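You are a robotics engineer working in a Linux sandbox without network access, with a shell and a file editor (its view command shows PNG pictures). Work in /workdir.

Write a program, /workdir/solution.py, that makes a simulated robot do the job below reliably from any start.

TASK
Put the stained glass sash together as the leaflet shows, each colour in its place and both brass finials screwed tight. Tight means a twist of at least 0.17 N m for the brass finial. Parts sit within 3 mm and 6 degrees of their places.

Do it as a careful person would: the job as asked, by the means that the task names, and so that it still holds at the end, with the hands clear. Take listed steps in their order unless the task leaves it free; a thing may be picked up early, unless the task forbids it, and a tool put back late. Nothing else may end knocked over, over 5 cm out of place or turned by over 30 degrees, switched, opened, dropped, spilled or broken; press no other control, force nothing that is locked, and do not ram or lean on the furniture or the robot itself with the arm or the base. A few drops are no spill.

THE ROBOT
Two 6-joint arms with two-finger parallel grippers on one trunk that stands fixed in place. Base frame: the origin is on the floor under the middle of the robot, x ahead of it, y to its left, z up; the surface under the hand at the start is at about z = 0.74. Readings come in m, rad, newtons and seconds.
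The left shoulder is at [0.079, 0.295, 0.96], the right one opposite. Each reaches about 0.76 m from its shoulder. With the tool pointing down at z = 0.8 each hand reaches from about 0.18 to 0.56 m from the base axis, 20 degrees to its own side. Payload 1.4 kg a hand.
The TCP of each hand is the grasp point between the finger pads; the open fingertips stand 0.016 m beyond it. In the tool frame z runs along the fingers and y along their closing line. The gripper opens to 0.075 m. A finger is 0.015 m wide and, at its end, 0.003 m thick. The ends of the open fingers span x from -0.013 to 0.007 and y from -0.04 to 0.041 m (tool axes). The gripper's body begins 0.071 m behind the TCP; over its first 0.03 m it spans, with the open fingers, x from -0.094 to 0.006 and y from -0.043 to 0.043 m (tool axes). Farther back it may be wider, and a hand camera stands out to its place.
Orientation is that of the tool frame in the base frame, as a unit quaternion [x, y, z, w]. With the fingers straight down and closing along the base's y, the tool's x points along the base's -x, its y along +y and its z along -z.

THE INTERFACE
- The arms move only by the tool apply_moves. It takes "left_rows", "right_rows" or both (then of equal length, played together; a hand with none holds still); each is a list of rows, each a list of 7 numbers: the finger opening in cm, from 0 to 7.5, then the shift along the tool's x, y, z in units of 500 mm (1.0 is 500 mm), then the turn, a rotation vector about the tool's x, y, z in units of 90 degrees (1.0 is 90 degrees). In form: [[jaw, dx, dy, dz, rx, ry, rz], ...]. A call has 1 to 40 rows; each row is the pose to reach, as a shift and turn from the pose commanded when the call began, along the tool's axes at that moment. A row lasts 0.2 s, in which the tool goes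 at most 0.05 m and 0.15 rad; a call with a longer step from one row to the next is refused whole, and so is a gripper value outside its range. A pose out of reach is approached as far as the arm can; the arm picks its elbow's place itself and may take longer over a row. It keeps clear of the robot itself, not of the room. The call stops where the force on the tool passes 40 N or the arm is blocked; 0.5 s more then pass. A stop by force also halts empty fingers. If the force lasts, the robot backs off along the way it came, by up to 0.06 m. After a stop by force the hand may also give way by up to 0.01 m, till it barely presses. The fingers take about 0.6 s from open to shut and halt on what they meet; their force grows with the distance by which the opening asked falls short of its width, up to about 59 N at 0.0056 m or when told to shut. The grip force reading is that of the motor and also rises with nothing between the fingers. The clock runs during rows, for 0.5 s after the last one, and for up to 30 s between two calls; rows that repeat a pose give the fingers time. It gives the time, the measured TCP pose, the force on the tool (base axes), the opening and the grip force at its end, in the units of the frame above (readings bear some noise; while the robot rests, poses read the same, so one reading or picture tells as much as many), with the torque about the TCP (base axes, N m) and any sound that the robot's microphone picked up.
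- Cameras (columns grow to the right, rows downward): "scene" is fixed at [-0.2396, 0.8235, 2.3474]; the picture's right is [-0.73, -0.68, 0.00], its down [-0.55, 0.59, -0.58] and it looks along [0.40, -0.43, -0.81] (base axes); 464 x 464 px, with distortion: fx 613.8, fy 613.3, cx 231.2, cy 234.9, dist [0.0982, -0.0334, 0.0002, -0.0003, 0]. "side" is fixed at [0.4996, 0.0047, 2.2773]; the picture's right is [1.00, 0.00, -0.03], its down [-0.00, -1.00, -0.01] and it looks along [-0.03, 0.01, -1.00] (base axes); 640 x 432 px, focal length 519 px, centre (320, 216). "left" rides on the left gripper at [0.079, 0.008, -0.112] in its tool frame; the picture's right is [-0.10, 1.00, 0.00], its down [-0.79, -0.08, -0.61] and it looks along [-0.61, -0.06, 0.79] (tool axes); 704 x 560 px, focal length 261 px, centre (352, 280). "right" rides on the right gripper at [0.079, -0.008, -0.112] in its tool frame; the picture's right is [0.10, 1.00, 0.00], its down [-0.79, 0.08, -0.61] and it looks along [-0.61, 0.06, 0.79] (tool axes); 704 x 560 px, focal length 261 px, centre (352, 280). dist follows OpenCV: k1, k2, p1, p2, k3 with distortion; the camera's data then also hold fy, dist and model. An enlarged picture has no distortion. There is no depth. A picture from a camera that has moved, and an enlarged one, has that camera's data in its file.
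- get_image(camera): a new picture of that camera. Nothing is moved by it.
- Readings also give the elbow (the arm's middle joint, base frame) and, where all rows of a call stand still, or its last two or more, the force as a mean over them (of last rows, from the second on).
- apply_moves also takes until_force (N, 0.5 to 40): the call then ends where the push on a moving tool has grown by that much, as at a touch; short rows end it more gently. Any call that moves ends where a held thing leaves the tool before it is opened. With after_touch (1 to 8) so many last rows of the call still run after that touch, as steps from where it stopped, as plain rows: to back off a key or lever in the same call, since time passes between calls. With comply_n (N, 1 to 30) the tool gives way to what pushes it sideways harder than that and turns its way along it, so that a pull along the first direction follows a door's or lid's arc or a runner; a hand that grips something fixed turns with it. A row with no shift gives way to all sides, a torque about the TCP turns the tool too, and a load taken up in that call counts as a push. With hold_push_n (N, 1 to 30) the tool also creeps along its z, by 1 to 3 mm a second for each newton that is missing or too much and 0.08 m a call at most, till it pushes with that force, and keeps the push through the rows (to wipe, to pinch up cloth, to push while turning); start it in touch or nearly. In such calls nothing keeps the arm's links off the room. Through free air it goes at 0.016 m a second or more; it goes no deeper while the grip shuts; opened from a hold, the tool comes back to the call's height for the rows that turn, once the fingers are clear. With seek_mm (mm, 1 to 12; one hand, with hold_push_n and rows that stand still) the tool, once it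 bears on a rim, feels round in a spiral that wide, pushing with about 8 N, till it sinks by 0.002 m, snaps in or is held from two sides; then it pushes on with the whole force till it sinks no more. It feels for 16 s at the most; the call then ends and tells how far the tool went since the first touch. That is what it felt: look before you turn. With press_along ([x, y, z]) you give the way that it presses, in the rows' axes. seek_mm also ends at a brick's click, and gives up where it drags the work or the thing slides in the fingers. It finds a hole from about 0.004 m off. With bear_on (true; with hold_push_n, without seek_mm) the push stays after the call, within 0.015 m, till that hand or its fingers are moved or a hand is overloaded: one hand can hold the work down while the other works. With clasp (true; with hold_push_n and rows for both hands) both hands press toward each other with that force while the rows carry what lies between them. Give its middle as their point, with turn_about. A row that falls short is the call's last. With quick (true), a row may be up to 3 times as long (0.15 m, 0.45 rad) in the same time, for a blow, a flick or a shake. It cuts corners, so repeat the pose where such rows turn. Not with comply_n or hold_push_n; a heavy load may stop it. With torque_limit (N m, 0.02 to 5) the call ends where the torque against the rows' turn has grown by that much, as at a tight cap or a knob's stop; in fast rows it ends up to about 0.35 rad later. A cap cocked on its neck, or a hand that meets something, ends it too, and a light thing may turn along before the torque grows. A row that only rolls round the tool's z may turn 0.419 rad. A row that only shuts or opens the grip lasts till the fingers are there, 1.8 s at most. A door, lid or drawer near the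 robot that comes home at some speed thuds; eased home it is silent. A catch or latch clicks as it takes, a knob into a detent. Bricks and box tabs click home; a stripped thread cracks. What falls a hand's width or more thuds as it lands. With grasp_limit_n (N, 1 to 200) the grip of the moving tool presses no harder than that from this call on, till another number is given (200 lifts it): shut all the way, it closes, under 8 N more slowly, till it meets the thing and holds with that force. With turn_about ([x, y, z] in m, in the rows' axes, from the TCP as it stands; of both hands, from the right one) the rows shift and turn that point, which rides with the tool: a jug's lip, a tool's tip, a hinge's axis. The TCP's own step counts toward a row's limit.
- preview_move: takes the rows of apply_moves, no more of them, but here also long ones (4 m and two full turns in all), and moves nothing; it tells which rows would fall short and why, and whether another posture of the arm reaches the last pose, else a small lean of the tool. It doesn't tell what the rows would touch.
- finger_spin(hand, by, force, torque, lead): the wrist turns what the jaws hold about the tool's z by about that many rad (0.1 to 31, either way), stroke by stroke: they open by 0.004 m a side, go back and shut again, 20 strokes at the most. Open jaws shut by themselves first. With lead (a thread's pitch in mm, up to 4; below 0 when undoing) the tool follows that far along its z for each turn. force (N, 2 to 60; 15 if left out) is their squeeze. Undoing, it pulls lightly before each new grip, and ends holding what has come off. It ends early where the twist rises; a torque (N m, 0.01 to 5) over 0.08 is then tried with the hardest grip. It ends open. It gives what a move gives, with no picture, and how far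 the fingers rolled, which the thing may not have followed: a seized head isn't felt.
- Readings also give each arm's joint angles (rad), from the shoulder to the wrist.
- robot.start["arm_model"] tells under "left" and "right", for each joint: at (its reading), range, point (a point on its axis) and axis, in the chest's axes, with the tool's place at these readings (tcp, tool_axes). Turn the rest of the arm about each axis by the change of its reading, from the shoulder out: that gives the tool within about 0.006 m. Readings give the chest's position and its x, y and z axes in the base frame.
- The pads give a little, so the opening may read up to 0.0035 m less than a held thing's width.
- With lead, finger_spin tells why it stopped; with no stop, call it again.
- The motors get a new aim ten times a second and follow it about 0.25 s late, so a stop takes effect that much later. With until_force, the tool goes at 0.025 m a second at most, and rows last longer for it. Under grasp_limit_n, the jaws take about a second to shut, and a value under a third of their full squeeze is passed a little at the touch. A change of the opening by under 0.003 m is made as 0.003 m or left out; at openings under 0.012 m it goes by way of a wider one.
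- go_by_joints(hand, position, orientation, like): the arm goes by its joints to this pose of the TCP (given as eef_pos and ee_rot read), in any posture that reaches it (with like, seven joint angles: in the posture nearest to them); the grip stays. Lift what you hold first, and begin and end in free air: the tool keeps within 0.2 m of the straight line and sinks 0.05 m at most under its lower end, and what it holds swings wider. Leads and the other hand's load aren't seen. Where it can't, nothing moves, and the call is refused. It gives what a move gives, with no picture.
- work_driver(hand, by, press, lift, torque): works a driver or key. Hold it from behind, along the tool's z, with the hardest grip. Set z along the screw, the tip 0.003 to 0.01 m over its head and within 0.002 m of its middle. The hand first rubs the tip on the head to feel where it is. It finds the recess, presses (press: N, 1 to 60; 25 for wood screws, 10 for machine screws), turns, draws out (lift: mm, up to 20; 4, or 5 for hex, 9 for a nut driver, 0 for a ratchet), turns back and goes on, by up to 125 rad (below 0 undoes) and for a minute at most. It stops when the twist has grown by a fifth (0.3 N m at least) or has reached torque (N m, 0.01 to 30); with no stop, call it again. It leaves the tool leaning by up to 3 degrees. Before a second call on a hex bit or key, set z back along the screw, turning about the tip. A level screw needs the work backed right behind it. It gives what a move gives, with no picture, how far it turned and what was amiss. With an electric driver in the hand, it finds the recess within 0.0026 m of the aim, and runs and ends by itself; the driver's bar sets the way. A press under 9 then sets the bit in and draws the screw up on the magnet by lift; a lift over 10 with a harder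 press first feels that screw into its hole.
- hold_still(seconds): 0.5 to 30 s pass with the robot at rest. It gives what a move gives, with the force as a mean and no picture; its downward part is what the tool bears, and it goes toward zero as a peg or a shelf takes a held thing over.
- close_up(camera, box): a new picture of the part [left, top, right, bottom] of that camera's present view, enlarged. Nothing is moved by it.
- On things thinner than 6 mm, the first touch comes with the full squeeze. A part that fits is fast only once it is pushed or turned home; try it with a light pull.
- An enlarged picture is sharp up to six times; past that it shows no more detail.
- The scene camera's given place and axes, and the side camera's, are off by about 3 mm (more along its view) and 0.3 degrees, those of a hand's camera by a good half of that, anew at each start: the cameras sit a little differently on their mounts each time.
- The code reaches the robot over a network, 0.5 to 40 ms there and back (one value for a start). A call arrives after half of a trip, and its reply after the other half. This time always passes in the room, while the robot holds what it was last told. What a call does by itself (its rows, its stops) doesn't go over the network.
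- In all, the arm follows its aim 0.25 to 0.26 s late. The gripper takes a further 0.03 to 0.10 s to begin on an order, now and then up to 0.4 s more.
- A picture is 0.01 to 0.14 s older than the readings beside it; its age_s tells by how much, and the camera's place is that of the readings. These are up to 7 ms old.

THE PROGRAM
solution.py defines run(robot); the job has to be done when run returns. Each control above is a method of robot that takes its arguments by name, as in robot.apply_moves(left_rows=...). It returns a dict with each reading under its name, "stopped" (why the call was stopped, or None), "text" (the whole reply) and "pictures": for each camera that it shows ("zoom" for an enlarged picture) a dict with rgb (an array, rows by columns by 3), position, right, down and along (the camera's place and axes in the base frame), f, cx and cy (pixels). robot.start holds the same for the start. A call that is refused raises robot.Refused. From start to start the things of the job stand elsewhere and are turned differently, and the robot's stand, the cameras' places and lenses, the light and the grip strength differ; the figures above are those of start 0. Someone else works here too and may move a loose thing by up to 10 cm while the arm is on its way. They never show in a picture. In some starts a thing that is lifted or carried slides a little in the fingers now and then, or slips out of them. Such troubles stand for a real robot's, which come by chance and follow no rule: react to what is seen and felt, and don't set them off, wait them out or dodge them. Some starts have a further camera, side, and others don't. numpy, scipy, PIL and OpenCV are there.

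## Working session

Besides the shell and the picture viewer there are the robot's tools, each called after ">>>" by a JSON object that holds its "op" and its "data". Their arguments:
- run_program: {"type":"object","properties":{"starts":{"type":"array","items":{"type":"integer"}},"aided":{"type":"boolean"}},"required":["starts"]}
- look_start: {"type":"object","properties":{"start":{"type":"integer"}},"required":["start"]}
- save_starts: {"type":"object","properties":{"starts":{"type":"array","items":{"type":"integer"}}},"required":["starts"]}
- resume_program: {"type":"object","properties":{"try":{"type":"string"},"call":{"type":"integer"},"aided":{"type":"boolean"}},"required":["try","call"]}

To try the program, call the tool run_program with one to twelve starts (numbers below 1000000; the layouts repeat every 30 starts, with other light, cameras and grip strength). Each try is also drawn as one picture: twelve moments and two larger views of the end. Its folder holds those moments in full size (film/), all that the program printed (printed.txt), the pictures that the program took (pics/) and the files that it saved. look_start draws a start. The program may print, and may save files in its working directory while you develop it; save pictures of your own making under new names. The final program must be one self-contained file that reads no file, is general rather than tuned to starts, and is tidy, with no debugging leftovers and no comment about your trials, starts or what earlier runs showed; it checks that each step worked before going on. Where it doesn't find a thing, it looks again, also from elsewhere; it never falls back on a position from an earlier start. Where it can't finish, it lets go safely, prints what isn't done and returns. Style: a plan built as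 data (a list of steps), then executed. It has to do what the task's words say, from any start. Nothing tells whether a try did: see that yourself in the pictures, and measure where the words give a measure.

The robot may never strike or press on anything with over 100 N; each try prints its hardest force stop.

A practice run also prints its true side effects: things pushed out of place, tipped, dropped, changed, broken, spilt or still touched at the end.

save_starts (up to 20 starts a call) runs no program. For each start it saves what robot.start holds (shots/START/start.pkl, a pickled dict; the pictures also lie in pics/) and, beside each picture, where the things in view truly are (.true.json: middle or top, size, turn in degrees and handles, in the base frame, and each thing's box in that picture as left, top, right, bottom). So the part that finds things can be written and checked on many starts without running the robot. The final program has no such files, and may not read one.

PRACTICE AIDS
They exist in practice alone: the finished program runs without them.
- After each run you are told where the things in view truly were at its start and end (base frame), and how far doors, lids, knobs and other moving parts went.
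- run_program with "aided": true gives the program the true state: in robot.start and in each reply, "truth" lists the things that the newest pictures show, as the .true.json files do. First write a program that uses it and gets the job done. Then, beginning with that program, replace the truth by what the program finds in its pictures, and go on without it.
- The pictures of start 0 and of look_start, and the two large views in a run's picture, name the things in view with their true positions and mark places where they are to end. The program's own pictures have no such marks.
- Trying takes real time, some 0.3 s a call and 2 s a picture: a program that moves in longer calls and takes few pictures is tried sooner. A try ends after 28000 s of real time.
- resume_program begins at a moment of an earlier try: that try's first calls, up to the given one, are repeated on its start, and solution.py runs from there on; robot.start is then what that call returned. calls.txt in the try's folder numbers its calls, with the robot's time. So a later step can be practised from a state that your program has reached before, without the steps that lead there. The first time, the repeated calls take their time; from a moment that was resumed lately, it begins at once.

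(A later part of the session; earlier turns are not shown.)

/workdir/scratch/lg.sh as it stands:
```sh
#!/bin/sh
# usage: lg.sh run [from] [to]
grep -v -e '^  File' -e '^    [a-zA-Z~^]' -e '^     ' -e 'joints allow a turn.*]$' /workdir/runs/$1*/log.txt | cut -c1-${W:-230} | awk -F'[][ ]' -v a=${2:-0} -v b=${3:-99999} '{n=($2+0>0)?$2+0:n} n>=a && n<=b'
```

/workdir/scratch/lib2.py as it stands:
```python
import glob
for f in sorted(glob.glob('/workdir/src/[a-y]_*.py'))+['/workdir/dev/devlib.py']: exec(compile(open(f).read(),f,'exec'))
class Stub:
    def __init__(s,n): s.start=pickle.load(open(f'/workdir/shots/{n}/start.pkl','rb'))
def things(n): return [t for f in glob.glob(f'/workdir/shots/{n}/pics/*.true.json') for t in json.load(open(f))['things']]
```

>>> {"op": "run_program", "data": {"starts": [510,511,512,513,514,515,516,517,518,519,520,521]}}

```text
start 510: the program ran to its end; ended at 1678 s after 1012 calls; force stops 0; side effects: none; picture: runs/043_start510/film.png
truly, at the start (base frame, m): sash frame middle [0.514, 0.026, 0.837], turned -90.0 degrees; upright bar middle [0.339, 0.453, 0.828], turned -82.0 degrees; upright bar middle [0.408, 0.463, 0.828], turned -82.0 degrees; blue pane middle [0.57, 0.29, 0.778], turned -81.0 degrees; red pane middle [0.584, -0.26, 0.778], turned -108.0 degrees; blue pane middle [0.47, -0.223, 0.778], turned -108.0 degrees; yellow pane middle [0.527, -0.241, 0.778], turned -108.0 degrees; green pane middle [0.689, 0.308, 0.778], turned -81.0 degrees; yellow pane middle [0.629, 0.299, 0.778], turned -81.0 degrees; cross bar middle [0.371, 0.339, 0.747], turned -109.0 degrees; cross bar middle [0.444, 0.11, 0.747], turned -98.0 degrees; cross bar middle [0.625, 0.071, 0.747], turned 34.0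 degrees; head rail middle [0.359, -0.072, 0.75], turned 94.0 degrees; brass finial middle [0.377, 0.179, 0.752], turned -73.0 degrees; brass finial middle [0.615, -0.045, 0.752], turned -154.0 degrees; mullion block middle [0.374, 0.458, 0.751], turned -82.0 degrees
truly, at the end (base frame, m): sash frame middle [0.345, -0.049, 0.837], turned -90.0 degrees; upright bar middle [0.345, -0.092, 0.831], turned 90.0 degrees; upright bar middle [0.346, -0.005, 0.831], turned 90.0 degrees; blue pane middle [0.345, 0.039, 0.798], turned -90.0 degrees; red pane middle [0.346, -0.049, 0.798], turned -90.0 degrees; blue pane middle [0.345, -0.137, 0.798], turned -90.0 degrees; yellow pane middle [0.345, -0.136, 0.87], turned -90.0 degrees; green pane middle [0.345, -0.048, 0.87], turned -90.0 degrees; yellow pane middle [0.346, 0.039, 0.87], turned 90.0 degrees; cross bar middle [0.346, -0.049, 0.834], turned 90.0 degrees; cross bar middle [0.345, -0.137, 0.834], turned -91.0 degrees; cross bar middle [0.346, 0.039, 0.834], turned -90.0 degrees; head rail middle [0.346, -0.049, 0.913], turned 90.0 degrees; brass finial middle [0.346, 0.087, 0.939], turned 139.0 degrees; brass finial middle [0.345, -0.185, 0.939], turned -109.0 degrees; mullion block middle [0.373, 0.458, 0.751], turned -82.0 degrees
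done 19 of 19 troubles 1 ["328:the cross bar isn't where it was"]

start 511: the program ran to its end; ended at 1688 s after 953 calls; force stops 0; side effects: none; picture: runs/043_start511/film.png
truly, at the start (base frame, m): sash frame middle [0.663, 0.039, 0.837], turned -59.0 degrees; upright bar middle [0.326, 0.428, 0.828], turned -103.0 degrees; upright bar middle [0.394, 0.412, 0.828], turned -103.0 degrees; blue pane middle [0.308, 0.287, 0.778], turned -90.0 degrees; red pane middle [0.489, -0.266, 0.778], turned -102.0 degrees; blue pane middle [0.372, -0.24, 0.778], turned -102.0 degrees; yellow pane middle [0.431, -0.253, 0.778], turned -102.0 degrees; green pane middle [0.428, 0.287, 0.778], turned -90.0 degrees; yellow pane middle [0.368, 0.287, 0.778], turned -90.0 degrees; cross bar middle [0.682, 0.268, 0.747], turned 8.0 degrees; cross bar middle [0.458, 0.06, 0.747], turned -138.0 degrees; cross bar middle [0.521, -0.027, 0.747], turned -85.0 degrees; head rail middle [0.304, 0.033, 0.75], turned -70.0 degrees; brass finial middle [0.613, 0.435, 0.752], turned -116.0 degrees; brass finial middle [0.433, -0.111, 0.752], turned 110.0 degrees; mullion block middle [0.36, 0.42, 0.751], turned -103.0 degrees
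truly, at the end (base frame, m): sash frame middle [0.351, 0.028, 0.837], turned -89.0 degrees; upright bar middle [0.35, 0.072, 0.831], turned 90.0 degrees; upright bar middle [0.351, -0.016, 0.831], turned 91.0 degrees; blue pane middle [0.35, 0.116, 0.798], turned -90.0 degrees; red pane middle [0.351, 0.028, 0.798], turned -89.0 degrees; blue pane middle [0.351, -0.06, 0.798], turned -89.0 degrees; yellow pane middle [0.352, -0.059, 0.87], turned -89.0 degrees; green pane middle [0.35, 0.028, 0.87], turned -89.0 degrees; yellow pane middle [0.35, 0.115, 0.87], turned -90.0 degrees; cross bar middle [0.351, 0.116, 0.834], turned -90.0 degrees; cross bar middle [0.351, -0.06, 0.834], turned -89.0 degrees; cross bar middle [0.351, 0.028, 0.834], turned -89.0 degrees; head rail middle [0.351, 0.028, 0.913], turned -89.0 degrees; brass finial middle [0.35, 0.164, 0.939], turned -151.0 degrees; brass finial middle [0.352, -0.108, 0.939], turned -132.0 degrees; mullion block middle [0.359, 0.42, 0.751], turned -103.0 degrees
done 19 of 19 troubles 0 []

start 512: the program ran to its end; ended at 95 s after 53 calls; force stops 0; side effects: or bar is still touched; picture: runs/043_start512/film.png
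truly, at the start (base frame, m): sash frame middle [0.48, 0.05, 0.837], turned -90.0 degrees; upright bar middle [0.376, 0.442, 0.828], turned -82.0 degrees; upright bar middle [0.446, 0.451, 0.828], turned -82.0 degrees; blue pane middle [0.397, 0.333, 0.778], turned -102.0 degrees; red pane middle [0.497, -0.239, 0.778], turned -112.0 degrees; blue pane middle [0.386, -0.194, 0.778], turned -112.0 degrees; yellow pane middle [0.441, -0.217, 0.778], turned -112.0 degrees; green pane middle [0.514, 0.307, 0.778], turned -102.0 degrees; yellow pane middle [0.456, 0.32, 0.778], turned -102.0 degrees; cross bar middle [0.578, 0.001, 0.747], turned -94.0 degrees; cross bar middle [0.556, 0.189, 0.747], turned -66.0 degrees; cross bar middle [0.565, -0.115, 0.747], turned 90.0 degrees; head rail middle [0.298, 0.072, 0.75], turned 101.0 degrees; brass finial middle [0.59, 0.358, 0.752], turned -36.0 degrees; brass finial middle [0.387, -0.037, 0.752], turned -107.0 degrees; mullion block middle [0.411, 0.446, 0.751], turned -82.0 degrees
truly, at the end (base frame, m): sash frame middle [0.48, 0.05, 0.837], turned -90.0 degrees; upright bar middle [0.376, 0.442, 0.828], turned -82.0 degrees; upright bar middle [0.446, 0.451, 0.828], turned -82.0 degrees; blue pane middle [0.397, 0.333, 0.778], turned -102.0 degrees; red pane middle [0.497, -0.239, 0.778], turned -112.0 degrees; blue pane middle [0.386, -0.194, 0.778], turned -112.0 degrees; yellow pane middle [0.441, -0.217, 0.778], turned -112.0 degrees; green pane middle [0.514, 0.307, 0.778], turned -102.0 degrees; yellow pane middle [0.456, 0.32, 0.778], turned -102.0 degrees; cross bar middle [0.579, 0.001, 0.747], turned -93.0 degrees; cross bar middle [0.556, 0.189, 0.747], turned -66.0 degrees; cross bar middle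 [0.565, -0.115, 0.747], turned 90.0 degrees; head rail middle [0.298, 0.072, 0.75], turned 101.0 degrees; brass finial middle [0.59, 0.358, 0.752], turned -36.0 degrees; brass finial middle [0.387, -0.037, 0.752], turned -107.0 degrees; pane rack middle [0.441, -0.217, 0.75], turned -112.0 degrees
done 1 of 19 troubles 3 ['Trouble("the right hand can\'t reach that far")']

start 513: the program ran to its end; ended at 1622 s after 882 calls; force stops 0; side effects: none; picture: runs/043_start513/film.png
truly, at the start (base frame, m): sash frame middle [0.593, 0.056, 0.837], turned -24.0 degrees; upright bar middle [0.382, 0.425, 0.828], turned -100.0 degrees; upright bar middle [0.451, 0.413, 0.828], turned -100.0 degrees; blue pane middle [0.324, 0.286, 0.778], turned -88.0 degrees; red pane middle [0.395, -0.246, 0.778], turned -89.0 degrees; blue pane middle [0.275, -0.249, 0.778], turned -89.0 degrees; yellow pane middle [0.335, -0.248, 0.778], turned -89.0 degrees; green pane middle [0.444, 0.29, 0.778], turned -88.0 degrees; yellow pane middle [0.384, 0.288, 0.778], turned -88.0 degrees; cross bar middle [0.221, 0.352, 0.747], turned -152.0 degrees; cross bar middle [0.51, -0.121, 0.747], turned -116.0 degrees; cross bar middle [0.326, -0.388, 0.747], turned -176.0 degrees; head rail middle [0.294, 0.086, 0.75], turned 133.0 degrees; brass finial middle [0.292, 0.384, 0.752], turned 97.0 degrees; brass finial middle [0.483, -0.203, 0.752], turned -133.0 degrees; pane rack middle [0.384, 0.288, 0.75], turned -88.0 degrees
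truly, at the end (base frame, m): sash frame middle [0.373, 0.012, 0.837], turned 88.0 degrees; upright bar middle [0.374, 0.056, 0.831], turned 88.0 degrees; upright bar middle [0.372, -0.032, 0.831], turned 89.0 degrees; blue pane middle [0.375, 0.1, 0.798], turned -92.0 degrees; red pane middle [0.373, 0.013, 0.798], turned -92.0 degrees; blue pane middle [0.371, -0.075, 0.798], turned -91.0 degrees; yellow pane middle [0.372, -0.075, 0.87], turned -92.0 degrees; green pane middle [0.373, 0.011, 0.87], turned -92.0 degrees; yellow pane middle [0.376, 0.099, 0.87], turned -92.0 degrees; cross bar middle [0.375, 0.099, 0.834], turned -92.0 degrees; cross bar middle [0.373, 0.012, 0.834], turned -91.0 degrees; cross bar middle [0.371, -0.076, 0.834], turned -92.0 degrees; head rail middle [0.373, 0.011, 0.913], turned -92.0 degrees; brass finial middle [0.377, 0.148, 0.939], turned 147.0 degrees; brass finial middle [0.37, -0.124, 0.939], turned -83.0 degrees; mullion block middle [0.416, 0.419, 0.751], turned -100.0 degrees
done 19 of 19 troubles 1 ["44:the head rail isn't where it was"]

start 514: the program ran to its end; ended at 1693 s after 1028 calls; force stops 0; side effects: none; picture: runs/043_start514/film.png
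truly, at the start (base frame, m): sash frame middle [0.511, -0.037, 0.837], turned -83.0 degrees; upright bar middle [0.371, 0.38, 0.828], turned -80.0 degrees; upright bar middle [0.44, 0.392, 0.828], turned -80.0 degrees; blue pane middle [0.492, 0.201, 0.778], turned -86.0 degrees; red pane middle [0.534, -0.303, 0.778], turned -105.0 degrees; blue pane middle [0.418, -0.271, 0.778], turned -105.0 degrees; yellow pane middle [0.476, -0.287, 0.778], turned -105.0 degrees; green pane middle [0.612, 0.21, 0.778], turned -86.0 degrees; yellow pane middle [0.552, 0.205, 0.778], turned -86.0 degrees; cross bar middle [0.364, 0.193, 0.747], turned -69.0 degrees; cross bar middle [0.257, -0.15, 0.747], turned 87.0 degrees; cross bar middle [0.69, 0.09, 0.747], turned 132.0 degrees; head rail middle [0.311, -0.081, 0.75], turned -86.0 degrees; brass finial middle [0.694, 0.276, 0.752], turned -36.0 degrees; brass finial middle [0.412, -0.169, 0.752], turned -134.0 degrees; mullion block middle [0.406, 0.386, 0.751], turned -80.0 degrees
truly, at the end (base frame, m): sash frame middle [0.375, 0.076, 0.837], turned -90.0 degrees; upright bar middle [0.375, 0.032, 0.831], turned 90.0 degrees; upright bar middle [0.376, 0.12, 0.831], turned 90.0 degrees; blue pane middle [0.376, 0.164, 0.798], turned -90.0 degrees; red pane middle [0.376, 0.076, 0.798], turned -90.0 degrees; blue pane middle [0.376, -0.012, 0.798], turned -90.0 degrees; yellow pane middle [0.375, -0.012, 0.87], turned -90.0 degrees; green pane middle [0.375, 0.077, 0.87], turned -90.0 degrees; yellow pane middle [0.375, 0.164, 0.87], turned -90.0 degrees; cross bar middle [0.376, 0.164, 0.834], turned -90.0 degrees; cross bar middle [0.376, -0.012, 0.834], turned 90.0 degrees; cross bar middle [0.376, 0.076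, 0.834], turned 90.0 degrees; head rail middle [0.376, 0.076, 0.913], turned -90.0 degrees; brass finial middle [0.376, 0.212, 0.939], turned 107.0 degrees; brass finial middle [0.375, -0.06, 0.939], turned -64.0 degrees; mullion block middle [0.405, 0.386, 0.751], turned -80.0 degrees
done 19 of 19 troubles 1 ["556:the yellow pane isn't where it was"]

start 515: the program ran to its end; ended at 1560 s after 946 calls; force stops 0; side effects: none; picture: runs/043_start515/film.png
truly, at the start (base frame, m): sash frame middle [0.514, 0.012, 0.837], turned -82.0 degrees; upright bar middle [0.415, 0.455, 0.828], turned -87.0 degrees; upright bar middle [0.485, 0.459, 0.828], turned -87.0 degrees; blue pane middle [0.516, 0.297, 0.778], turned -80.0 degrees; red pane middle [0.571, -0.259, 0.778], turned -92.0 degrees; blue pane middle [0.451, -0.255, 0.778], turned -92.0 degrees; yellow pane middle [0.511, -0.257, 0.778], turned -92.0 degrees; green pane middle [0.635, 0.317, 0.778], turned -80.0 degrees; yellow pane middle [0.576, 0.307, 0.778], turned -80.0 degrees; cross bar middle [0.414, 0.032, 0.747], turned 81.0 degrees; cross bar middle [0.656, 0.133, 0.747], turned -7.0 degrees; cross bar middle [0.398, -0.107, 0.747], turned -71.0 degrees; head rail middle [0.319, 0.003, 0.75], turned -100.0 degrees; brass finial middle [0.32, 0.341, 0.752], turned -21.0 degrees; brass finial middle [0.381, -0.227, 0.752], turned -126.0 degrees; mullion block middle [0.45, 0.457, 0.751], turned -87.0 degrees
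truly, at the end (base frame, m): sash frame middle [0.399, 0.014, 0.837], turned -100.0 degrees; upright bar middle [0.392, -0.029, 0.831], turned 80.0 degrees; upright bar middle [0.406, 0.057, 0.831], turned 80.0 degrees; blue pane middle [0.414, 0.101, 0.798], turned -100.0 degrees; red pane middle [0.399, 0.015, 0.798], turned -100.0 degrees; blue pane middle [0.384, -0.072, 0.798], turned -99.0 degrees; yellow pane middle [0.384, -0.072, 0.87], turned -99.0 degrees; green pane middle [0.4, 0.014, 0.87], turned -100.0 degrees; yellow pane middle [0.414, 0.1, 0.87], turned -100.0 degrees; cross bar middle [0.384, -0.072, 0.834], turned 81.0 degrees; cross bar middle [0.414, 0.101, 0.834], turned -100.0 degrees; cross bar middle [0.399, 0.014, 0.834], turned -100.0 degrees; head rail middle [0.399, 0.014, 0.913], turned 80.0 degrees; brass finial middle [0.422, 0.148, 0.939], turned 149.0 degrees; brass finial middle [0.376, -0.12, 0.939], turned -80.0 degrees; mullion block middle [0.45, 0.457, 0.751], turned -87.0 degrees
done 19 of 19 troubles 0 []

start 516: the program ran to its end; ended at 1543 s after 874 calls; force stops 0; side effects: none; picture: runs/043_start516/film.png
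truly, at the start (base frame, m): sash frame middle [0.651, 0.03, 0.837], turned 143.0 degrees; upright bar middle [0.42, 0.428, 0.828], turned -120.0 degrees; upright bar middle [0.48, 0.393, 0.828], turned -120.0 degrees; blue pane middle [0.432, 0.279, 0.778], turned -112.0 degrees; red pane middle [0.582, -0.313, 0.778], turned -107.0 degrees; blue pane middle [0.467, -0.278, 0.778], turned -107.0 degrees; yellow pane middle [0.524, -0.296, 0.778], turned -107.0 degrees; green pane middle [0.543, 0.234, 0.778], turned -112.0 degrees; yellow pane middle [0.487, 0.257, 0.778], turned -112.0 degrees; cross bar middle [0.628, 0.22, 0.747], turned 66.0 degrees; cross bar middle [0.448, -0.02, 0.747], turned -79.0 degrees; cross bar middle [0.554, -0.193, 0.747], turned -169.0 degrees; head rail middle [0.322, 0.028, 0.75], turned 99.0 degrees; brass finial middle [0.294, 0.352, 0.752], turned 134.0 degrees; brass finial middle [0.348, -0.215, 0.752], turned 92.0 degrees; mullion block middle [0.45, 0.41, 0.751], turned -120.0 degrees
truly, at the end (base frame, m): sash frame middle [0.368, 0.003, 0.837], turned 92.0 degrees; upright bar middle [0.366, 0.047, 0.831], turned 92.0 degrees; upright bar middle [0.369, -0.04, 0.831], turned 92.0 degrees; blue pane middle [0.365, 0.09, 0.798], turned -88.0 degrees; red pane middle [0.368, 0.004, 0.798], turned -88.0 degrees; blue pane middle [0.371, -0.084, 0.798], turned -88.0 degrees; yellow pane middle [0.371, -0.084, 0.87], turned -88.0 degrees; green pane middle [0.368, 0.003, 0.87], turned 92.0 degrees; yellow pane middle [0.364, 0.091, 0.87], turned 91.0 degrees; cross bar middle [0.364, 0.09, 0.834], turned 91.0 degrees; cross bar middle [0.371, -0.084, 0.834], turned -88.0 degrees; cross bar middle [0.368, 0.003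, 0.834], turned -87.0 degrees; head rail middle [0.368, 0.004, 0.913], turned 92.0 degrees; brass finial middle [0.363, 0.139, 0.939], turned 160.0 degrees; brass finial middle [0.373, -0.133, 0.939], turned -161.0 degrees; mullion block middle [0.45, 0.41, 0.751], turned -120.0 degrees
done 19 of 19 troubles 0 []

start 517: the program ran to its end; ended at 1433 s after 879 calls; force stops 0; side effects: none; picture: runs/043_start517/film.png
truly, at the start (base frame, m): sash frame middle [0.476, 0.027, 0.837], turned -87.0 degrees; upright bar middle [0.454, 0.458, 0.828], turned -88.0 degrees; upright bar middle [0.524, 0.46, 0.828], turned -88.0 degrees; blue pane middle [0.407, 0.268, 0.778], turned -85.0 degrees; red pane middle [0.512, -0.219, 0.778], turned -73.0 degrees; blue pane middle [0.398, -0.255, 0.778], turned -73.0 degrees; yellow pane middle [0.455, -0.237, 0.778], turned -73.0 degrees; green pane middle [0.527, 0.278, 0.778], turned -85.0 degrees; yellow pane middle [0.467, 0.273, 0.778], turned -85.0 degrees; cross bar middle [0.658, 0.094, 0.747], turned -159.0 degrees; cross bar middle [0.382, 0.156, 0.747], turned -63.0 degrees; cross bar middle [0.564, 0.142, 0.747], turned -88.0 degrees; head rail middle [0.277, -0.164, 0.75], turned 101.0 degrees; brass finial middle [0.297, 0.482, 0.752], turned 168.0 degrees; brass finial middle [0.362, 0.012, 0.752], turned -32.0 degrees; pane rack middle [0.455, -0.237, 0.75], turned -73.0 degrees
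truly, at the end (base frame, m): sash frame middle [0.345, -0.001, 0.837], turned -70.0 degrees; upright bar middle [0.359, -0.042, 0.831], turned 110.0 degrees; upright bar middle [0.33, 0.04, 0.831], turned 109.0 degrees; blue pane middle [0.315, 0.082, 0.798], turned -71.0 degrees; red pane middle [0.344, -0.001, 0.798], turned 110.0 degrees; blue pane middle [0.374, -0.084, 0.798], turned -70.0 degrees; yellow pane middle [0.375, -0.083, 0.87], turned -70.0 degrees; green pane middle [0.345, -0.001, 0.87], turned 110.0 degrees; yellow pane middle [0.315, 0.082, 0.87], turned 110.0 degrees; cross bar middle [0.316, 0.081, 0.834], turned 110.0 degrees; cross bar middle [0.345, -0.001, 0.834], turned -70.0 degrees; cross bar middle [0.374, -0.084, 0.834], turned -70.0 degrees; head rail middle [0.345, -0.001, 0.913], turned 109.0 degrees; brass finial middle [0.299, 0.127, 0.939], turned 61.0 degrees; brass finial middle [0.39, -0.129, 0.939], turned -175.0 degrees; mullion block middle [0.487, 0.459, 0.751], turned -88.0 degrees
done 19 of 19 troubles 0 []

start 518: the program ran to its end; ended at 1513 s after 904 calls; force stops 0; side effects: none; picture: runs/043_start518/film.png
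truly, at the start (base frame, m): sash frame middle [0.475, -0.084, 0.837], turned -91.0 degrees; upright bar middle [0.3, 0.35, 0.828], turned -98.0 degrees; upright bar middle [0.369, 0.34, 0.828], turned -98.0 degrees; blue pane middle [0.342, 0.237, 0.778], turned -100.0 degrees; red pane middle [0.521, -0.313, 0.778], turned -90.0 degrees; blue pane middle [0.401, -0.314, 0.778], turned -90.0 degrees; yellow pane middle [0.461, -0.314, 0.778], turned -90.0 degrees; green pane middle [0.46, 0.216, 0.778], turned -100.0 degrees; yellow pane middle [0.401, 0.226, 0.778], turned -100.0 degrees; cross bar middle [0.611, 0.069, 0.747], turned 174.0 degrees; cross bar middle [0.589, -0.095, 0.747], turned 13.0 degrees; cross bar middle [0.407, -0.409, 0.747], turned -18.0 degrees; head rail middle [0.324, -0.063, 0.75], turned -83.0 degrees; brass finial middle [0.546, 0.118, 0.752], turned 92.0 degrees; brass finial middle [0.394, -0.128, 0.752], turned -135.0 degrees; mullion block middle [0.335, 0.345, 0.751], turned -98.0 degrees
truly, at the end (base frame, m): sash frame middle [0.368, -0.035, 0.837], turned -90.0 degrees; upright bar middle [0.368, 0.009, 0.831], turned 90.0 degrees; upright bar middle [0.368, -0.079, 0.831], turned 90.0 degrees; blue pane middle [0.367, 0.052, 0.798], turned 90.0 degrees; red pane middle [0.368, -0.035, 0.798], turned 90.0 degrees; blue pane middle [0.369, -0.123, 0.798], turned -90.0 degrees; yellow pane middle [0.368, -0.123, 0.87], turned 90.0 degrees; green pane middle [0.368, -0.036, 0.87], turned 90.0 degrees; yellow pane middle [0.367, 0.053, 0.87], turned -90.0 degrees; cross bar middle [0.367, 0.053, 0.834], turned 90.0 degrees; cross bar middle [0.368, -0.035, 0.834], turned 90.0 degrees; cross bar middle [0.368, -0.123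, 0.834], turned 90.0 degrees; head rail middle [0.367, -0.036, 0.913], turned -90.0 degrees; brass finial middle [0.368, 0.101, 0.939], turned 72.0 degrees; brass finial middle [0.369, -0.171, 0.939], turned 149.0 degrees; mullion block middle [0.334, 0.345, 0.751], turned -98.0 degrees
done 19 of 19 troubles 1 ["526:the head rail isn't where it was"]

start 519: the program ran to its end; ended at 1885 s after 1186 calls; force stops 0; side effects: none; picture: runs/043_start519/film.png
truly, at the start (base frame, m): sash frame middle [0.564, 0.254, 0.837], turned 1.0 degrees; upright bar middle [0.343, 0.518, 0.828], turned -92.0 degrees; upright bar middle [0.413, 0.516, 0.828], turned -92.0 degrees; blue pane middle [0.439, 0.391, 0.778], turned -89.0 degrees; red pane middle [0.652, -0.137, 0.778], turned -88.0 degrees; blue pane middle [0.532, -0.141, 0.778], turned -88.0 degrees; yellow pane middle [0.592, -0.139, 0.778], turned -88.0 degrees; green pane middle [0.559, 0.393, 0.778], turned -89.0 degrees; yellow pane middle [0.499, 0.392, 0.778], turned -89.0 degrees; cross bar middle [0.341, 0.354, 0.747], turned 100.0 degrees; cross bar middle [0.62, 0.045, 0.747], turned 63.0 degrees; cross bar middle [0.265, -0.063, 0.747], turned 47.0 degrees; head rail middle [0.43, 0.021, 0.75], turned -80.0 degrees; brass finial middle [0.404, 0.593, 0.752], turned 60.0 degrees; brass finial middle [0.255, 0.2, 0.752], turned 85.0 degrees; mullion block middle [0.378, 0.517, 0.751], turned -92.0 degrees
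truly, at the end (base frame, m): sash frame middle [0.37, 0.001, 0.837], turned 100.0 degrees; upright bar middle [0.363, 0.044, 0.831], turned 99.0 degrees; upright bar middle [0.377, -0.043, 0.831], turned 100.0 degrees; blue pane middle [0.355, 0.087, 0.798], turned 99.0 degrees; red pane middle [0.37, 0.0, 0.798], turned 100.0 degrees; blue pane middle [0.385, -0.086, 0.798], turned -80.0 degrees; yellow pane middle [0.384, -0.086, 0.87], turned 100.0 degrees; green pane middle [0.369, 0.001, 0.87], turned 99.0 degrees; yellow pane middle [0.355, 0.087, 0.87], turned 99.0 degrees; cross bar middle [0.355, 0.087, 0.834], turned -80.0 degrees; cross bar middle [0.385, -0.086, 0.834], turned 100.0 degrees; cross bar middle [0.37, 0.0, 0.834], turned 100.0 degrees; head rail middle [0.37, 0.001, 0.913], turned 100.0 degrees; brass finial middle [0.393, -0.133, 0.939], turned 136.0 degrees; brass finial middle [0.347, 0.135, 0.939], turned 145.0 degrees; mullion block middle [0.378, 0.517, 0.751], turned -92.0 degrees
done 19 of 19 troubles 3 ['699:the right hand was stopped: stopped in row 6 (right hand): t']

start 520: the program ran to its end; ended at 2080 s after 1525 calls; force stops 0; side effects: none; picture: runs/043_start520/film.png
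truly, at the start (base frame, m): sash frame middle [0.686, -0.023, 0.837], turned 122.0 degrees; upright bar middle [0.427, 0.28, 0.828], turned -89.0 degrees; upright bar middle [0.497, 0.281, 0.828], turned -89.0 degrees; blue pane middle [0.572, 0.209, 0.778], turned -86.0 degrees; red pane middle [0.605, -0.332, 0.778], turned -61.0 degrees; blue pane middle [0.5, -0.389, 0.778], turned -61.0 degrees; yellow pane middle [0.552, -0.36, 0.778], turned -61.0 degrees; green pane middle [0.692, 0.218, 0.778], turned -86.0 degrees; yellow pane middle [0.632, 0.214, 0.778], turned -86.0 degrees; cross bar middle [0.533, 0.096, 0.747], turned -104.0 degrees; cross bar middle [0.441, 0.145, 0.747], turned -2.0 degrees; cross bar middle [0.357, -0.32, 0.747], turned -85.0 degrees; head rail middle [0.439, -0.05, 0.75], turned -97.0 degrees; brass finial middle [0.353, 0.316, 0.752], turned 177.0 degrees; brass finial middle [0.391, -0.429, 0.752], turned -134.0 degrees; mullion block middle [0.462, 0.281, 0.751], turned -89.0 degrees
truly, at the end (base frame, m): sash frame middle [0.393, -0.054, 0.837], turned 92.0 degrees; upright bar middle [0.395, -0.098, 0.831], turned -87.0 degrees; upright bar middle [0.391, -0.011, 0.831], turned -87.0 degrees; blue pane middle [0.389, 0.033, 0.798], turned -88.0 degrees; red pane middle [0.393, -0.055, 0.798], turned 92.0 degrees; blue pane middle [0.396, -0.142, 0.798], turned 92.0 degrees; yellow pane middle [0.397, -0.142, 0.87], turned 92.0 degrees; green pane middle [0.392, -0.055, 0.87], turned -88.0 degrees; yellow pane middle [0.39, 0.033, 0.87], turned -87.0 degrees; cross bar middle [0.389, 0.033, 0.834], turned -87.0 degrees; cross bar middle [0.397, -0.142, 0.834], turned 93.0 degrees; cross bar middle [0.393, -0.055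, 0.834], turned 92.0 degrees; head rail middle [0.393, -0.054, 0.913], turned -87.0 degrees; brass finial middle [0.387, 0.082, 0.939], turned 159.0 degrees; brass finial middle [0.399, -0.19, 0.939], turned -170.0 degrees
done 19 of 19 troubles 2 ["1091:the head rail doesn't go in"]

start 521: the program ran to its end; ended at 1656 s after 960 calls; force stops 0; side effects: none; picture: runs/043_start521/film.png
truly, at the start (base frame, m): sash frame middle [0.492, -0.096, 0.837], turned -80.0 degrees; upright bar middle [0.344, 0.315, 0.828], turned -98.0 degrees; upright bar middle [0.413, 0.305, 0.828], turned -98.0 degrees; blue pane middle [0.491, 0.176, 0.778], turned -88.0 degrees; red pane middle [0.559, -0.406, 0.778], turned -86.0 degrees; blue pane middle [0.44, -0.415, 0.778], turned -86.0 degrees; yellow pane middle [0.5, -0.41, 0.778], turned -86.0 degrees; green pane middle [0.611, 0.181, 0.778], turned -88.0 degrees; yellow pane middle [0.551, 0.179, 0.778], turned -88.0 degrees; cross bar middle [0.695, -0.09, 0.747], turned -102.0 degrees; cross bar middle [0.386, 0.012, 0.747], turned 87.0 degrees; cross bar middle [0.613, -0.091, 0.747], turned -55.0 degrees; head rail middle [0.338, -0.36, 0.75], turned 76.0 degrees; brass finial middle [0.415, 0.149, 0.752], turned 135.0 degrees; brass finial middle [0.64, -0.268, 0.752], turned -73.0 degrees; mullion block middle [0.379, 0.31, 0.751], turned -98.0 degrees
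truly, at the end (base frame, m): sash frame middle [0.382, 0.0, 0.837], turned -90.0 degrees; upright bar middle [0.382, 0.044, 0.831], turned 90.0 degrees; upright bar middle [0.382, -0.044, 0.831], turned 90.0 degrees; blue pane middle [0.381, 0.088, 0.798], turned -90.0 degrees; red pane middle [0.381, 0.001, 0.798], turned 90.0 degrees; blue pane middle [0.381, -0.088, 0.798], turned 90.0 degrees; yellow pane middle [0.382, -0.088, 0.87], turned 90.0 degrees; green pane middle [0.382, -0.001, 0.87], turned -90.0 degrees; yellow pane middle [0.382, 0.087, 0.87], turned -90.0 degrees; cross bar middle [0.382, -0.088, 0.834], turned -90.0 degrees; cross bar middle [0.382, 0.087, 0.834], turned -90.0 degrees; cross bar middle [0.381, 0.0, 0.834], turned -90.0 degrees; head rail middle [0.382, 0.0, 0.913], turned -90.0 degrees; brass finial middle [0.382, 0.136, 0.939], turned 135.0 degrees; brass finial middle [0.382, -0.136, 0.939], turned 125.0 degrees; mullion block middle [0.378, 0.31, 0.751], turned -98.0 degrees
done 19 of 19 troubles 0 []
```

```bash
cd /workdir; sh scratch/lg.sh 043_start512 36 200 | cut -c1-200 | grep -v overview | head -60
```

```text
[42 72s w329] TASK 1 bring the frame and the parts in reach
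[42 72s w364] site (37,7,-260) bad 0.0 3s croR heaL finR finL fraR
[42 72s w364] CARRY cross bar to (42,-36,-4)
[42 72s w364] take cross bar right hand grasp [-26.   0.  21.   0. 145.   0.]  at [57.9 -0.  74.7]
[44 86s w373]   look r cross bar 0.61 d[ 0.8  0.2 -0.   0.   0.  -0.1]
[46 88s w378]   look r cross bar 0.60 d[ 0.1 -0.2 -0.   0.   0.   0. ]
[50 93s w380]   settle 3 [-3.36 -0.69 -1.16] -> [-0.29  0.15 -4.48] [ 0.09 -0.02  0.03]
[51 94s w381]   width 18.7 force 57
[51 94s w381] ### Couldn't bring the frame and the parts in reach yet: the right hand can't reach that far.
[51 94s w381]     at prepare > carry > extract > trace
[52 94s w381] ### Couldn't bring the frame and the parts in reach yet: the right hand can't reach that far.
[52 94s w381]     at recover > put_away > extract > trace
[53 95s w382] ### Couldn't bring the frame and the parts in reach yet: the right hand can't reach that far.
[53 95s w382]     at recover > put_away > extract > trace
[53 95s w382] Traceback (most recent call last):
<run_path>.Trouble: the right hand can't reach that far

During handling of the above exception, another exception occurred:

Traceback (most recent call last):
KeyboardInterrupt

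[53 95s w382] END 1 {'go_by_joints': [2, 2.24, 0], 'apply_moves': [17, 23.12, 104], 'get_image': [8, 6.09, 0], 'close_up': [26, 39.330000000000005, 0]} cpu 64.290231991
```

```bash
cd /workdir; grep -A1 '###' runs/043_start*/log.txt | cut -c1-260 | grep -v '^--' | head -50
```

```text
runs/043_start510/log.txt:[328 518s w920] ### Couldn't set in the cross bar at -87.4 mm yet: the cross bar isn't where it was.
runs/043_start510/log.txt-[328 518s w920]     at install > transfer > take > locate
runs/043_start512/log.txt:[51 94s w381] ### Couldn't bring the frame and the parts in reach yet: the right hand can't reach that far.
runs/043_start512/log.txt-[51 94s w381]     at prepare > carry > extract > trace
runs/043_start512/log.txt:[52 94s w381] ### Couldn't bring the frame and the parts in reach yet: the right hand can't reach that far.
runs/043_start512/log.txt-[52 94s w381]     at recover > put_away > extract > trace
runs/043_start512/log.txt:[53 95s w382] ### Couldn't bring the frame and the parts in reach yet: the right hand can't reach that far.
runs/043_start512/log.txt-[53 95s w382]     at recover > put_away > extract > trace
runs/043_start513/log.txt:[44 83s w364] ### Couldn't bring the frame and the parts in reach yet: the head rail isn't where it was.
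runs/043_start513/log.txt-[44 83s w364]     at prepare > carry > take > locate
runs/043_start514/log.txt:[556 881s w1663] ### Couldn't set in the yellow pane at -87.4 mm yet: the yellow pane isn't where it was.
runs/043_start514/log.txt-[556 881s w1663]     at install > transfer > insert > locate
runs/043_start518/log.txt:[526 830s w1499] ### Couldn't set in the head rail at 0 mm yet: the head rail isn't where it was.
runs/043_start518/log.txt-[526 830s w1499]     at install > transfer > take > locate
runs/043_start519/log.txt:[72 123s w336] ### Couldn't bring the frame and the parts in reach yet: the left hand was stopped: stopped in row 6 (left hand): the held thing left the tool; the commanded pose is now the measured one.
runs/043_start519/log.txt-[72 123s w336]     at prepare > carry > travel > follow > send
runs/043_start519/log.txt:[573 870s w1525] ### Couldn't set in the yellow pane at 87.4 mm yet: the yellow pane doesn't go in.
runs/043_start519/log.txt-[573 870s w1525]     at install > transfer > insert
runs/043_start519/log.txt:[699 1057s w1802] ### Couldn't set in the yellow pane at -87.4 mm yet: the right hand was stopped: stopped in row 6 (right hand): the held thing left the tool; the commanded pose is now the measured one.
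runs/043_start519/log.txt-[699 1057s w1802]     at install > transfer > extract > trace > follow > send
runs/043_start520/log.txt:[847 1110s w2080] ### Couldn't set in the head rail at 0 mm yet: the head rail doesn't go in.
runs/043_start520/log.txt-[847 1110s w2080]     at install > transfer > insert
runs/043_start520/log.txt:[1091 1308s w2481] ### Couldn't set in the head rail at 0 mm yet: the head rail doesn't go in.
runs/043_start520/log.txt-[1091 1308s w2481]     at install > transfer > insert
```

```bash
cd /workdir; cat src/d_arm.py
```

```text
# ---------------------------------------------------------------------------------------------------------------------
# An arm. Its true pose differs from the readings by the joints' offsets, sag and play, by a twist of the whole that the joints
# take up, and by a twist of the tool; the filter learns them all. Its joints trail their aim by their friction, which each
# move allows for.

FRICTION = np.array([3.5, 11, 8, 6.5, 7.5, 7]) / 1000
MOST_LAG = np.array([16, 30, 22, 20, 18, 17]) / 1000
SMALLEST_STEP = np.array([0.4, 4, 3, 3, 4, 4]) / 1000
PLAY = np.array([2.9, 0, 0, 0, 0.9, 0.8]) / 1000
SAG = np.array([0, 0.6, 0.9, 10, 22, 10]) / 1000
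USUAL_ERRORS = np.r_[[0, 0.008, 0, 0, 0, 0], SAG, PLAY, [0, 0, 0.8 * MM, 0, -1 * DEG, 0], np.zeros(6)]
ARM_DOUBT = np.r_[[0.01, 0.008, 0.01, 0.04, 0.03, 0.04], SAG * [0, 0.5, 0.6, 0.2, 0.2, 0.4], PLAY * 0.3, doubt(1, [0.15, 0.45, 0.1]), doubt(2.5, 0.3)]
DRIFT_DOUBT = doubt(1.2, 0.3)
ERROR_PACE = 0.012
JOINT_MARGIN = np.array([0.05, 0.05, 0.25, 0.03, 0.3, 0.05])
STIFFNESS = np.array([80, 80, 80, 40, 12, 12])
OPEN = 0.075


class Stopped(Trouble):
    """A move ended before its time."""


def strides(hand, path):
    """The length of each step of a path of joint angles, with a turn of 3 rad counting as a metre."""
    tools = chain(hand, path)[:, 6]
    steps = inverse(tools[:-1]) @ tools[1:]
    turns = np.maximum(Rotation.from_matrix(steps[:, :3, :3]).magnitude(), np.abs(np.diff(path, axis=0)).max(axis=1))
    return np.maximum(np.linalg.norm(steps[:, :3, 3], axis=1), turns / 3) + 1e-9


def error_twists(hand, q, slack, masses):
    """The twist that each of an arm's errors gives its tool."""
    links = chain(hand, q)
    joints = joint_twists(hand, links)
    return np.hstack([joints, joints * gravity_load(hand, links, masses), -joints * slack, np.eye(6), adjoint(links[6])])


def error_coupling(hand):
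    """Pointing down in the middle of its range, a hand is where it reads: the arm as a whole is shifted by what its errors add there."""
    middle = np.array([0.4, 0.3 * SIDE[hand], 0.9])
    shifts = (adjoint(shift(-middle)) @ error_twists(hand, joints_for(hand, shift(middle) @ turn(Y, np.pi)), 0, ARM_MASSES))[:3]
    coupling, others = np.eye(len(ARM_DOUBT)), np.r_[:18, 21:24]
    coupling[18:21, others] = -shifts[:, others]
    return coupling


class Arm:
    def __init__(self, robot, filter_, hand):
        self.robot, self.filter, self.hand, self.other, self.remembered, self.burden = robot, filter_, hand, None, {}, []
        self.places, self.drift, self.coupling = filter_.extend(ARM_DOUBT), filter_.extend(DRIFT_DOUBT), error_coupling(hand)
        self.q, self.slack = np.delete(robot.start[hand + "_joint angles"], 2), np.zeros(6)
        self.read(robot.start)
        self.aim, self.jaw, self.lags, self.astray = self.q, OPEN, np.array([-FRICTION, FRICTION]), True
        self.camera = Camera(self, robot.start["pictures"][hand])

    def __str__(self):
        return self.hand + " hand"

    def read(self, reply):
        """Takes the joint angles from a reply, refined by the tool's position, which is given more finely."""
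        q = np.delete(reply[self.hand + "_joint angles"], 2)
        links = chain(self.hand, q)
        J = (adjoint(shift(-links[6, :3, 3])) @ joint_twists(self.hand, links))[:3]
        q += J.T @ np.linalg.solve(J @ J.T + 0.02 * np.eye(3), reply[self.hand + "_eef_pos"] - links[6, :3, 3])
        keep = np.exp(-np.linalg.norm(q - self.q) / 0.4)
        self.filter.fade(self.drift, keep, (1 - keep ** 2) * np.diag(DRIFT_DOUBT ** 2))
        self.slack = np.clip(self.slack + (q - self.q) / np.maximum(PLAY, 1e-6), -1, 1)
        self.q, self.width, self.reply = q, reply[self.hand + "_grip_width"], reply

    def call(self, control, **arguments):
        """Calls a control of the robot and reads both arms, as the idle one creeps, too."""
        try:
            reply = getattr(self.robot, control)(**arguments)
        except self.robot.Refused as refusal:
            raise Trouble(f"a move of the {self} was refused: {refusal}") from refusal
        self.read(reply)
        self.other.read(reply)
        return reply

    def errors(self):
        """The joints' offsets, sag and play, and the twists of the whole arm and of the tool."""
        *errors, tool = np.split(self.coupling @ (USUAL_ERRORS + self.filter.mean[self.places]), 5)
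        return *errors, tool + self.filter.mean[self.drift]

    def deflection(self, q):
        """What has to be added to read joint angles. It grows steeply as the elbow gets straight."""
        (offset, sag, play, whole, _), links = self.errors(), chain(self.hand, q)
        taken_up = np.linalg.solve(joint_twists(self.hand, links), np.broadcast_to(whole, q.shape)[..., None])[..., 0]
        return offset + sag * gravity_load(self.hand, links, ARM_MASSES + self.burden) - play * self.slack + taken_up

    def links(self, q):
        links = chain(self.hand, q + self.deflection(q))
        links[..., 6, :, :] = links[..., 6, :, :] @ as_pose(self.errors()[-1])
        return links

    def present(self):
        """The true poses of the links as the arm stands."""
        key = self.q.tobytes() + self.filter.mean[self.places.start:self.drift.stop].tobytes()
        if key not in self.remembered:
            self.remembered = {key: self.links(self.q)}
        return self.remembered[key]

    def pose(self):
        return self.present()[6]

    def jacobian(self):
        """It is taken at the read angles, so that a second look from the same place seems to tell nothing new."""
        J, twists = np.zeros((6, len(self.filter.mean))), error_twists(self.hand, self.q, self.slack, ARM_MASSES + self.burden)
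        J[:, self.places], J[:, self.drift] = twists @ self.coupling, twists[:, -6:]
        return J

    def mistrust(self):
        """Allows that the arm's errors are somewhat other than learnt so far."""
        self.filter.fade(self.places, 1, np.diag(np.square(0.25 * ARM_DOUBT)))
        self.filter.fade(self.drift, 1, np.diag(np.square(3 * DRIFT_DOUBT)))

    def solve(self, T, margin=1.0):
        """The read joint angles at which the tool truly is at T; NaN where the arm can't get there."""
        (offset, _, _, whole, tool), wanted = self.errors(), T.reshape(-1, 4, 4)
        q, aims, rest = np.full((len(wanted), 6), np.nan), wanted, np.arange(len(wanted))
        for _ in range(5):
            guess = joints_for(self.hand, inverse(as_pose(whole)) @ aims @ inverse(as_pose(tool))) - offset
            near = np.all((guess > JOINT_LOW - 0.03) & (guess < JOINT_HIGH + 0.03), axis=1)
            rest, guess, reached = rest[near], guess[near], self.links(guess[near])[:, 6]
            done = np.linalg.norm((reached - wanted[rest]) * [0.1, 0.1, 0.1, 1], axis=(1, 2)) < 0.3 * MM
            q[rest[done]] = guess[done]
            rest, aims = rest[~done], (wanted[rest] @ inverse(reached) @ aims[near])[~done]
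            if not len(rest):
                break
        inside = np.all((q > JOINT_LOW + margin * JOINT_MARGIN) & (q < JOINT_HIGH - margin * JOINT_MARGIN), axis=1)
        return np.where(inside[:, None], q, np.nan).reshape(T.shape[:-2] + (6,))

    def balls(self, q=None, which=COARSE):
        """The balls that make up the arm as it stands, or in another posture."""
        hand, links = hand_balls(self.width)[which], self.present() if q is None else self.links(q)
        return np.vstack([np.column_stack([apply(links[6], hand[:, :3]), hand[:, 3]]), np.column_stack(arm_balls(links))])

    def send(self, aims, **options):
        """Moves the aim through these joint angles, a row for each."""
        starts = np.vstack([self.aim, aims[:-1]])
        counts = np.ceil(strides(self.hand, np.vstack([self.aim, aims])) / (0.14 if options.get("quick") else 0.047)).astype(int)
        aims = np.vstack([np.linspace(start, aim, count + 1)[1:] for start, aim, count in zip(starts, aims, counts)])
        for part in np.array_split(aims, (len(aims) + 39) // 40):
            steps = inverse(chain(self.hand, self.aim)[6]) @ chain(self.hand, part)[:, 6]
            rows = [[100 * self.jaw, *(as_twist(step) / np.repeat([0.5, np.pi / 2], 3)).tolist()] for step in steps]
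            self.call("apply_moves", **{self.hand + "_rows": rows}, **options)
            self.aim = part[-1]
            if self.reply["stopped"] or "out of reach" in self.reply["text"]:
                self.aim, self.astray = self.q, True
                raise Stopped(f"the {self} was stopped: {self.reply['stopped'] or 'out of reach'}")

    def resume(self):
        """After a stop or many steps the aim isn't known exactly; a move by the joints, in free air, sets it anew."""
        T, aim = chain(self.hand, self.q)[6], self.q
        with contextlib.suppress(Trouble):
            self.call("go_by_joints", hand=self.hand, position=T[:3, 3].tolist(), like=np.insert(self.q, 2, 0).tolist(),
                      orientation=Rotation.from_matrix(T[:3, :3]).as_quat().tolist())
            self.aim, self.lags, self.astray = aim, self.lags - self.lags.mean(axis=0), False

    def follow(self, path, pace, learn=True, **options):
        """Goes along a path of joint angles from where the arm is, by about pace a row at the most. It goes slower where
        the deflection changes much, as that follows only slowly."""
        path = np.vstack([self.q, path])
        changes = np.abs(np.diff(self.deflection(path), axis=0)).max(axis=1)
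        effort = np.r_[0, np.cumsum(np.maximum(strides(self.hand, path) / pace, changes / ERROR_PACE))]
        count = int(np.ceil(effort[-1])) + 2 * (effort[-1] > 2)
        speeds = np.minimum(1, np.minimum(np.arange(count) + 1, count - np.arange(count)) / 2.5)
        stations = np.column_stack([np.interp(np.cumsum(speeds) / speeds.sum() * effort[-1], effort, joint) for joint in path.T])
        droop = gravity_load(self.hand, chain(self.hand, stations), self.burden) / STIFFNESS
        start, lag, aims = self.q, self.aim - self.q + droop[0], stations - droop
        for aim, step in zip(aims, np.diff(stations, axis=0, prepend=[start])):
            lag = np.clip(lag + 8 * step, *self.lags)
            aim += lag
        self.send(np.clip(aims, JOINT_LOW + 0.005, JOINT_HIGH - 0.005), **options)
        if learn:
            way = stations[-1] - stations[max(0, count - 4)] if count > 3 else stations[-1] - start
            asked = np.array([way < -SMALLEST_STEP, way > SMALLEST_STEP])
            lags = self.lags + asked * 0.4 * np.clip(self.aim - self.q + droop[-1] - self.lags, -FRICTION, FRICTION)
            lags = np.clip(lags, -MOST_LAG, MOST_LAG)
            self.lags = lags.mean(axis=0) + np.outer([-1, 1], np.maximum((lags[1] - lags[0]) / 2, 0.5 * FRICTION))

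    def trace(self, tools, pace, learn=True, **options):
        """Goes through poses of the tool."""
        path = self.solve(tools, margin=0.2)
        if np.isnan(path[-1]).any():
            raise Trouble(f"the {self} can't reach that far")
        self.follow(path[~np.isnan(path).any(axis=1)], pace, learn, **options)

    def glide(self, T, pace=0.012, learn=True):
        """Goes in a straight line."""
        self.trace(between(self.pose(), T, 12), pace, learn)

    def steer(self, T, point=(0, 0, 0), yaw_weight=0.04, pace=0.004, learn=True):
        """Takes a short step to T. Joints that would have too little to do stay; the others keep the point over its place."""
        here, there = apply(self.pose(), [point])[0], apply(T, [point])[0]
        weights = np.array([1, 1, 0.15, 0.04, 0.04, yaw_weight])
        error = weights * np.r_[there - here, as_twist(T @ inverse(self.pose()))[3:]]
        twists = np.array([as_twist(moved) / 1e-4 for moved in self.links(self.q + 1e-4 * np.eye(6))[:, 6] @ inverse(self.pose())])
        J = weights[:, None] * (adjoint(shift(-here)) @ twists.T)
        free = np.ones(6, bool)
        for _ in range(3):
            step = np.linalg.solve((J * free).T @ (J * free) + 1e-5 * np.eye(6), (J * free).T @ error)
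            free &= (np.abs(step) > SMALLEST_STEP) & (self.q + step > JOINT_LOW + FRICTION) & (self.q + step < JOINT_HIGH - FRICTION)
        if free.any():
            self.follow([self.q + free * (step + PLAY * (np.sign(step) - self.slack))], pace, learn)

    def press(self, force, point):
        """Pushes with a force at a point of the tool, for a moment, and lets the tool go where it is pushed."""
        at = apply(self.pose(), [point])[0]
        torques = (adjoint(shift(-at)) @ joint_twists(self.hand, self.present()))[:3].T @ force
        rest = self.q - gravity_load(self.hand, self.present(), self.burden) / STIFFNESS + self.lags.mean(axis=0)
        self.send(rest + np.outer([0.5, 1, 1], torques / STIFFNESS))

    def miss(self, T, point=(0, 0, 0)):
        """The way that a point of the tool still has to go."""
        return apply(T, [point])[0] - apply(self.pose(), [point])[0]

    def grip(self, opening, force=200):
        self.jaw = min(opening, OPEN)
        self.send(self.aim[None], grasp_limit_n=force)
```

```bash
cd /workdir; export OMP_NUM_THREADS=1; ls runs/043_start512/; cat scratch/r1.py | head -60; cat dev/trace.py | head -40
```

```text
calls.txt
fail_0051.pkl
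fail_0052.pkl
film
film.png
log.txt
pics
printed.txt
solution.py
state_0000.pkl
state_0042.pkl
v0003.jpg
v0022.jpg
v0031.jpg
v0034.jpg
v0036.jpg
v0038.jpg
v0040.jpg
v0042.jpg
# r1.py run/state_pkl [ntasks] : replay in the mock from a logged state
exec(open('/workdir/scratch/lib2.py').read()); os.makedirs('/tmp/mock',exist_ok=True); os.chdir('/tmp/mock')
for f in ['/workdir/dev/mock.py','/workdir/dev/trace.py','/workdir/dev/full.py']: exec(compile(open(f).read(),f,'exec'))
def dump(*a): pass
STIFFNESS=STIFFNESS*1e3
@wrap(Worker,'take')
def _(old,s,way): m.width_of=lambda h: float(way.grasp.widths); old(s,way)
@wrap(Worker,'screw')
def _(old,s,step,f): f.local=seat_of(step,-THREAD*MM); old(s,step,f)
@wrap(Worker,'twist')
def _(old,s,arm,*a): m.width_of=lambda h:.024; old(s,arm,*a); return True
NOABORT=len(sys.argv)>3
if NOABORT: print=lambda *a,**k: _print(*a,**k) if k else log("###",*a)
def resume(name):
    global m
    m=Mock(int(name.split('start')[1].split('/')[0])%30); ROBOT[0]=Counted(m); W=BUILDER[0]=load('/workdir/runs/'+name); NOTES.clear()
    for a in W.arms: m.q[a.hand]=a.q; m.w[a.hand]=a.width; a.aim=a.q; a.lags*=1e-3
    return W
if __name__=='__main__' and len(sys.argv)>1 and sys.argv[1].endswith('pkl'):
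    W=resume(sys.argv[1])
    for k in range(int(sys.argv[2]) if len(sys.argv)>2 else 1):
        if W.done<len(PLAN): log('TASK',W.done,PLAN[W.done].words); W.achieve(PLAN[W.done]); W.done+=1
import io,traceback,functools
LOG=open('log.txt','w') if 'Stub' not in globals() else sys.stdout
SAVE_OVERLAYS=False
class Counted:
    def __init__(s,robot,n=0): s.__dict__.update(robot=robot,n=n,start=robot.start,Refused=robot.Refused,t=0,last=None)
    def __getattr__(s,name):
        f=getattr(s.robot,name)
        def call(**k):
            s.n+=1; w=time.time(); r=f(**k); s.t=r.get('t',s.t); s.last=r; a=STATS.setdefault(name,[0,0,0]); a[0]+=1; a[1]+=round(time.time()-w,2); a[2]+=len(k.get('left_rows') or k.get('right_rows') or [])
            txt=r.get('text','')
            extra=[l for l in txt.split('\n') if not l.startswith(('t:','left_','right_','chest ')) and l.strip() and 'joints allow' not in l and 'stops so far' not in l] if name not in ('get_image','close_up') else []
            if extra: log('   !',name,' | '.join(extra)[:400])
            return r
        return call
STATS={}; ROBOT=[None]; T0=time.time()
def log(*a): print('[%d %.0fs w%.0f]'%(ROBOT[0].n,ROBOT[0].t,time.time()-T0),*a,file=LOG,flush=True)
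class Pk(pickle.Pickler):
    def persistent_id(s,o):
        if o is ROBOT[0]: return 'robot'
        if isinstance(o,np.ndarray) and o.dtype==np.uint8 and o.ndim==3: return ('png',cv2.imencode('.jpg',o,[cv2.IMWRITE_JPEG_QUALITY,97])[1].tobytes())
        if isinstance(o,Shape): return 'shape:'+next(k for k,v in SHAPES.items() if v is o)
        if isinstance(o,type) and globals().get(o.__name__) is o: return 'class:'+o.__name__
class Upk(pickle.Unpickler):
    def persistent_load(s,p): return cv2.imdecode(np.frombuffer(p[1],np.uint8),1) if p[0]=='png' else ROBOT[0] if p=='robot' else SHAPES[p[6:]] if p[:6]=='shape:' else globals()[p[6:]]
def dump(obj,name):
    try: Pk(open(name,'wb')).dump(obj)
    except Exception as e: log('dump failed',repr(e))
def load(name):
    o=Upk(open(name,'rb')).load()
    if hasattr(o,'planner'): o.planner.least_gap=LEAST_GAPS[0]; o.planner.falls={}; o.planner.seats={}
    return o
def wrap(cls,name):
    def deco(f):
        old=getattr(cls,name); setattr(cls,name,lambda s,*a,**k: f(old,s,*a,**k)); return f
    return deco
FITS=[]; _fit=fit
def fit(scene,views,bodies,**k):
    r=_fit(scene,views,bodies,**k); FITS.append((views,r)); return r
def in_seat(fitting): return tw(inverse(fitting.seat())@fitting.part.pose()@inverse(fitting.twist))
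@wrap(Hands,'locate')
```

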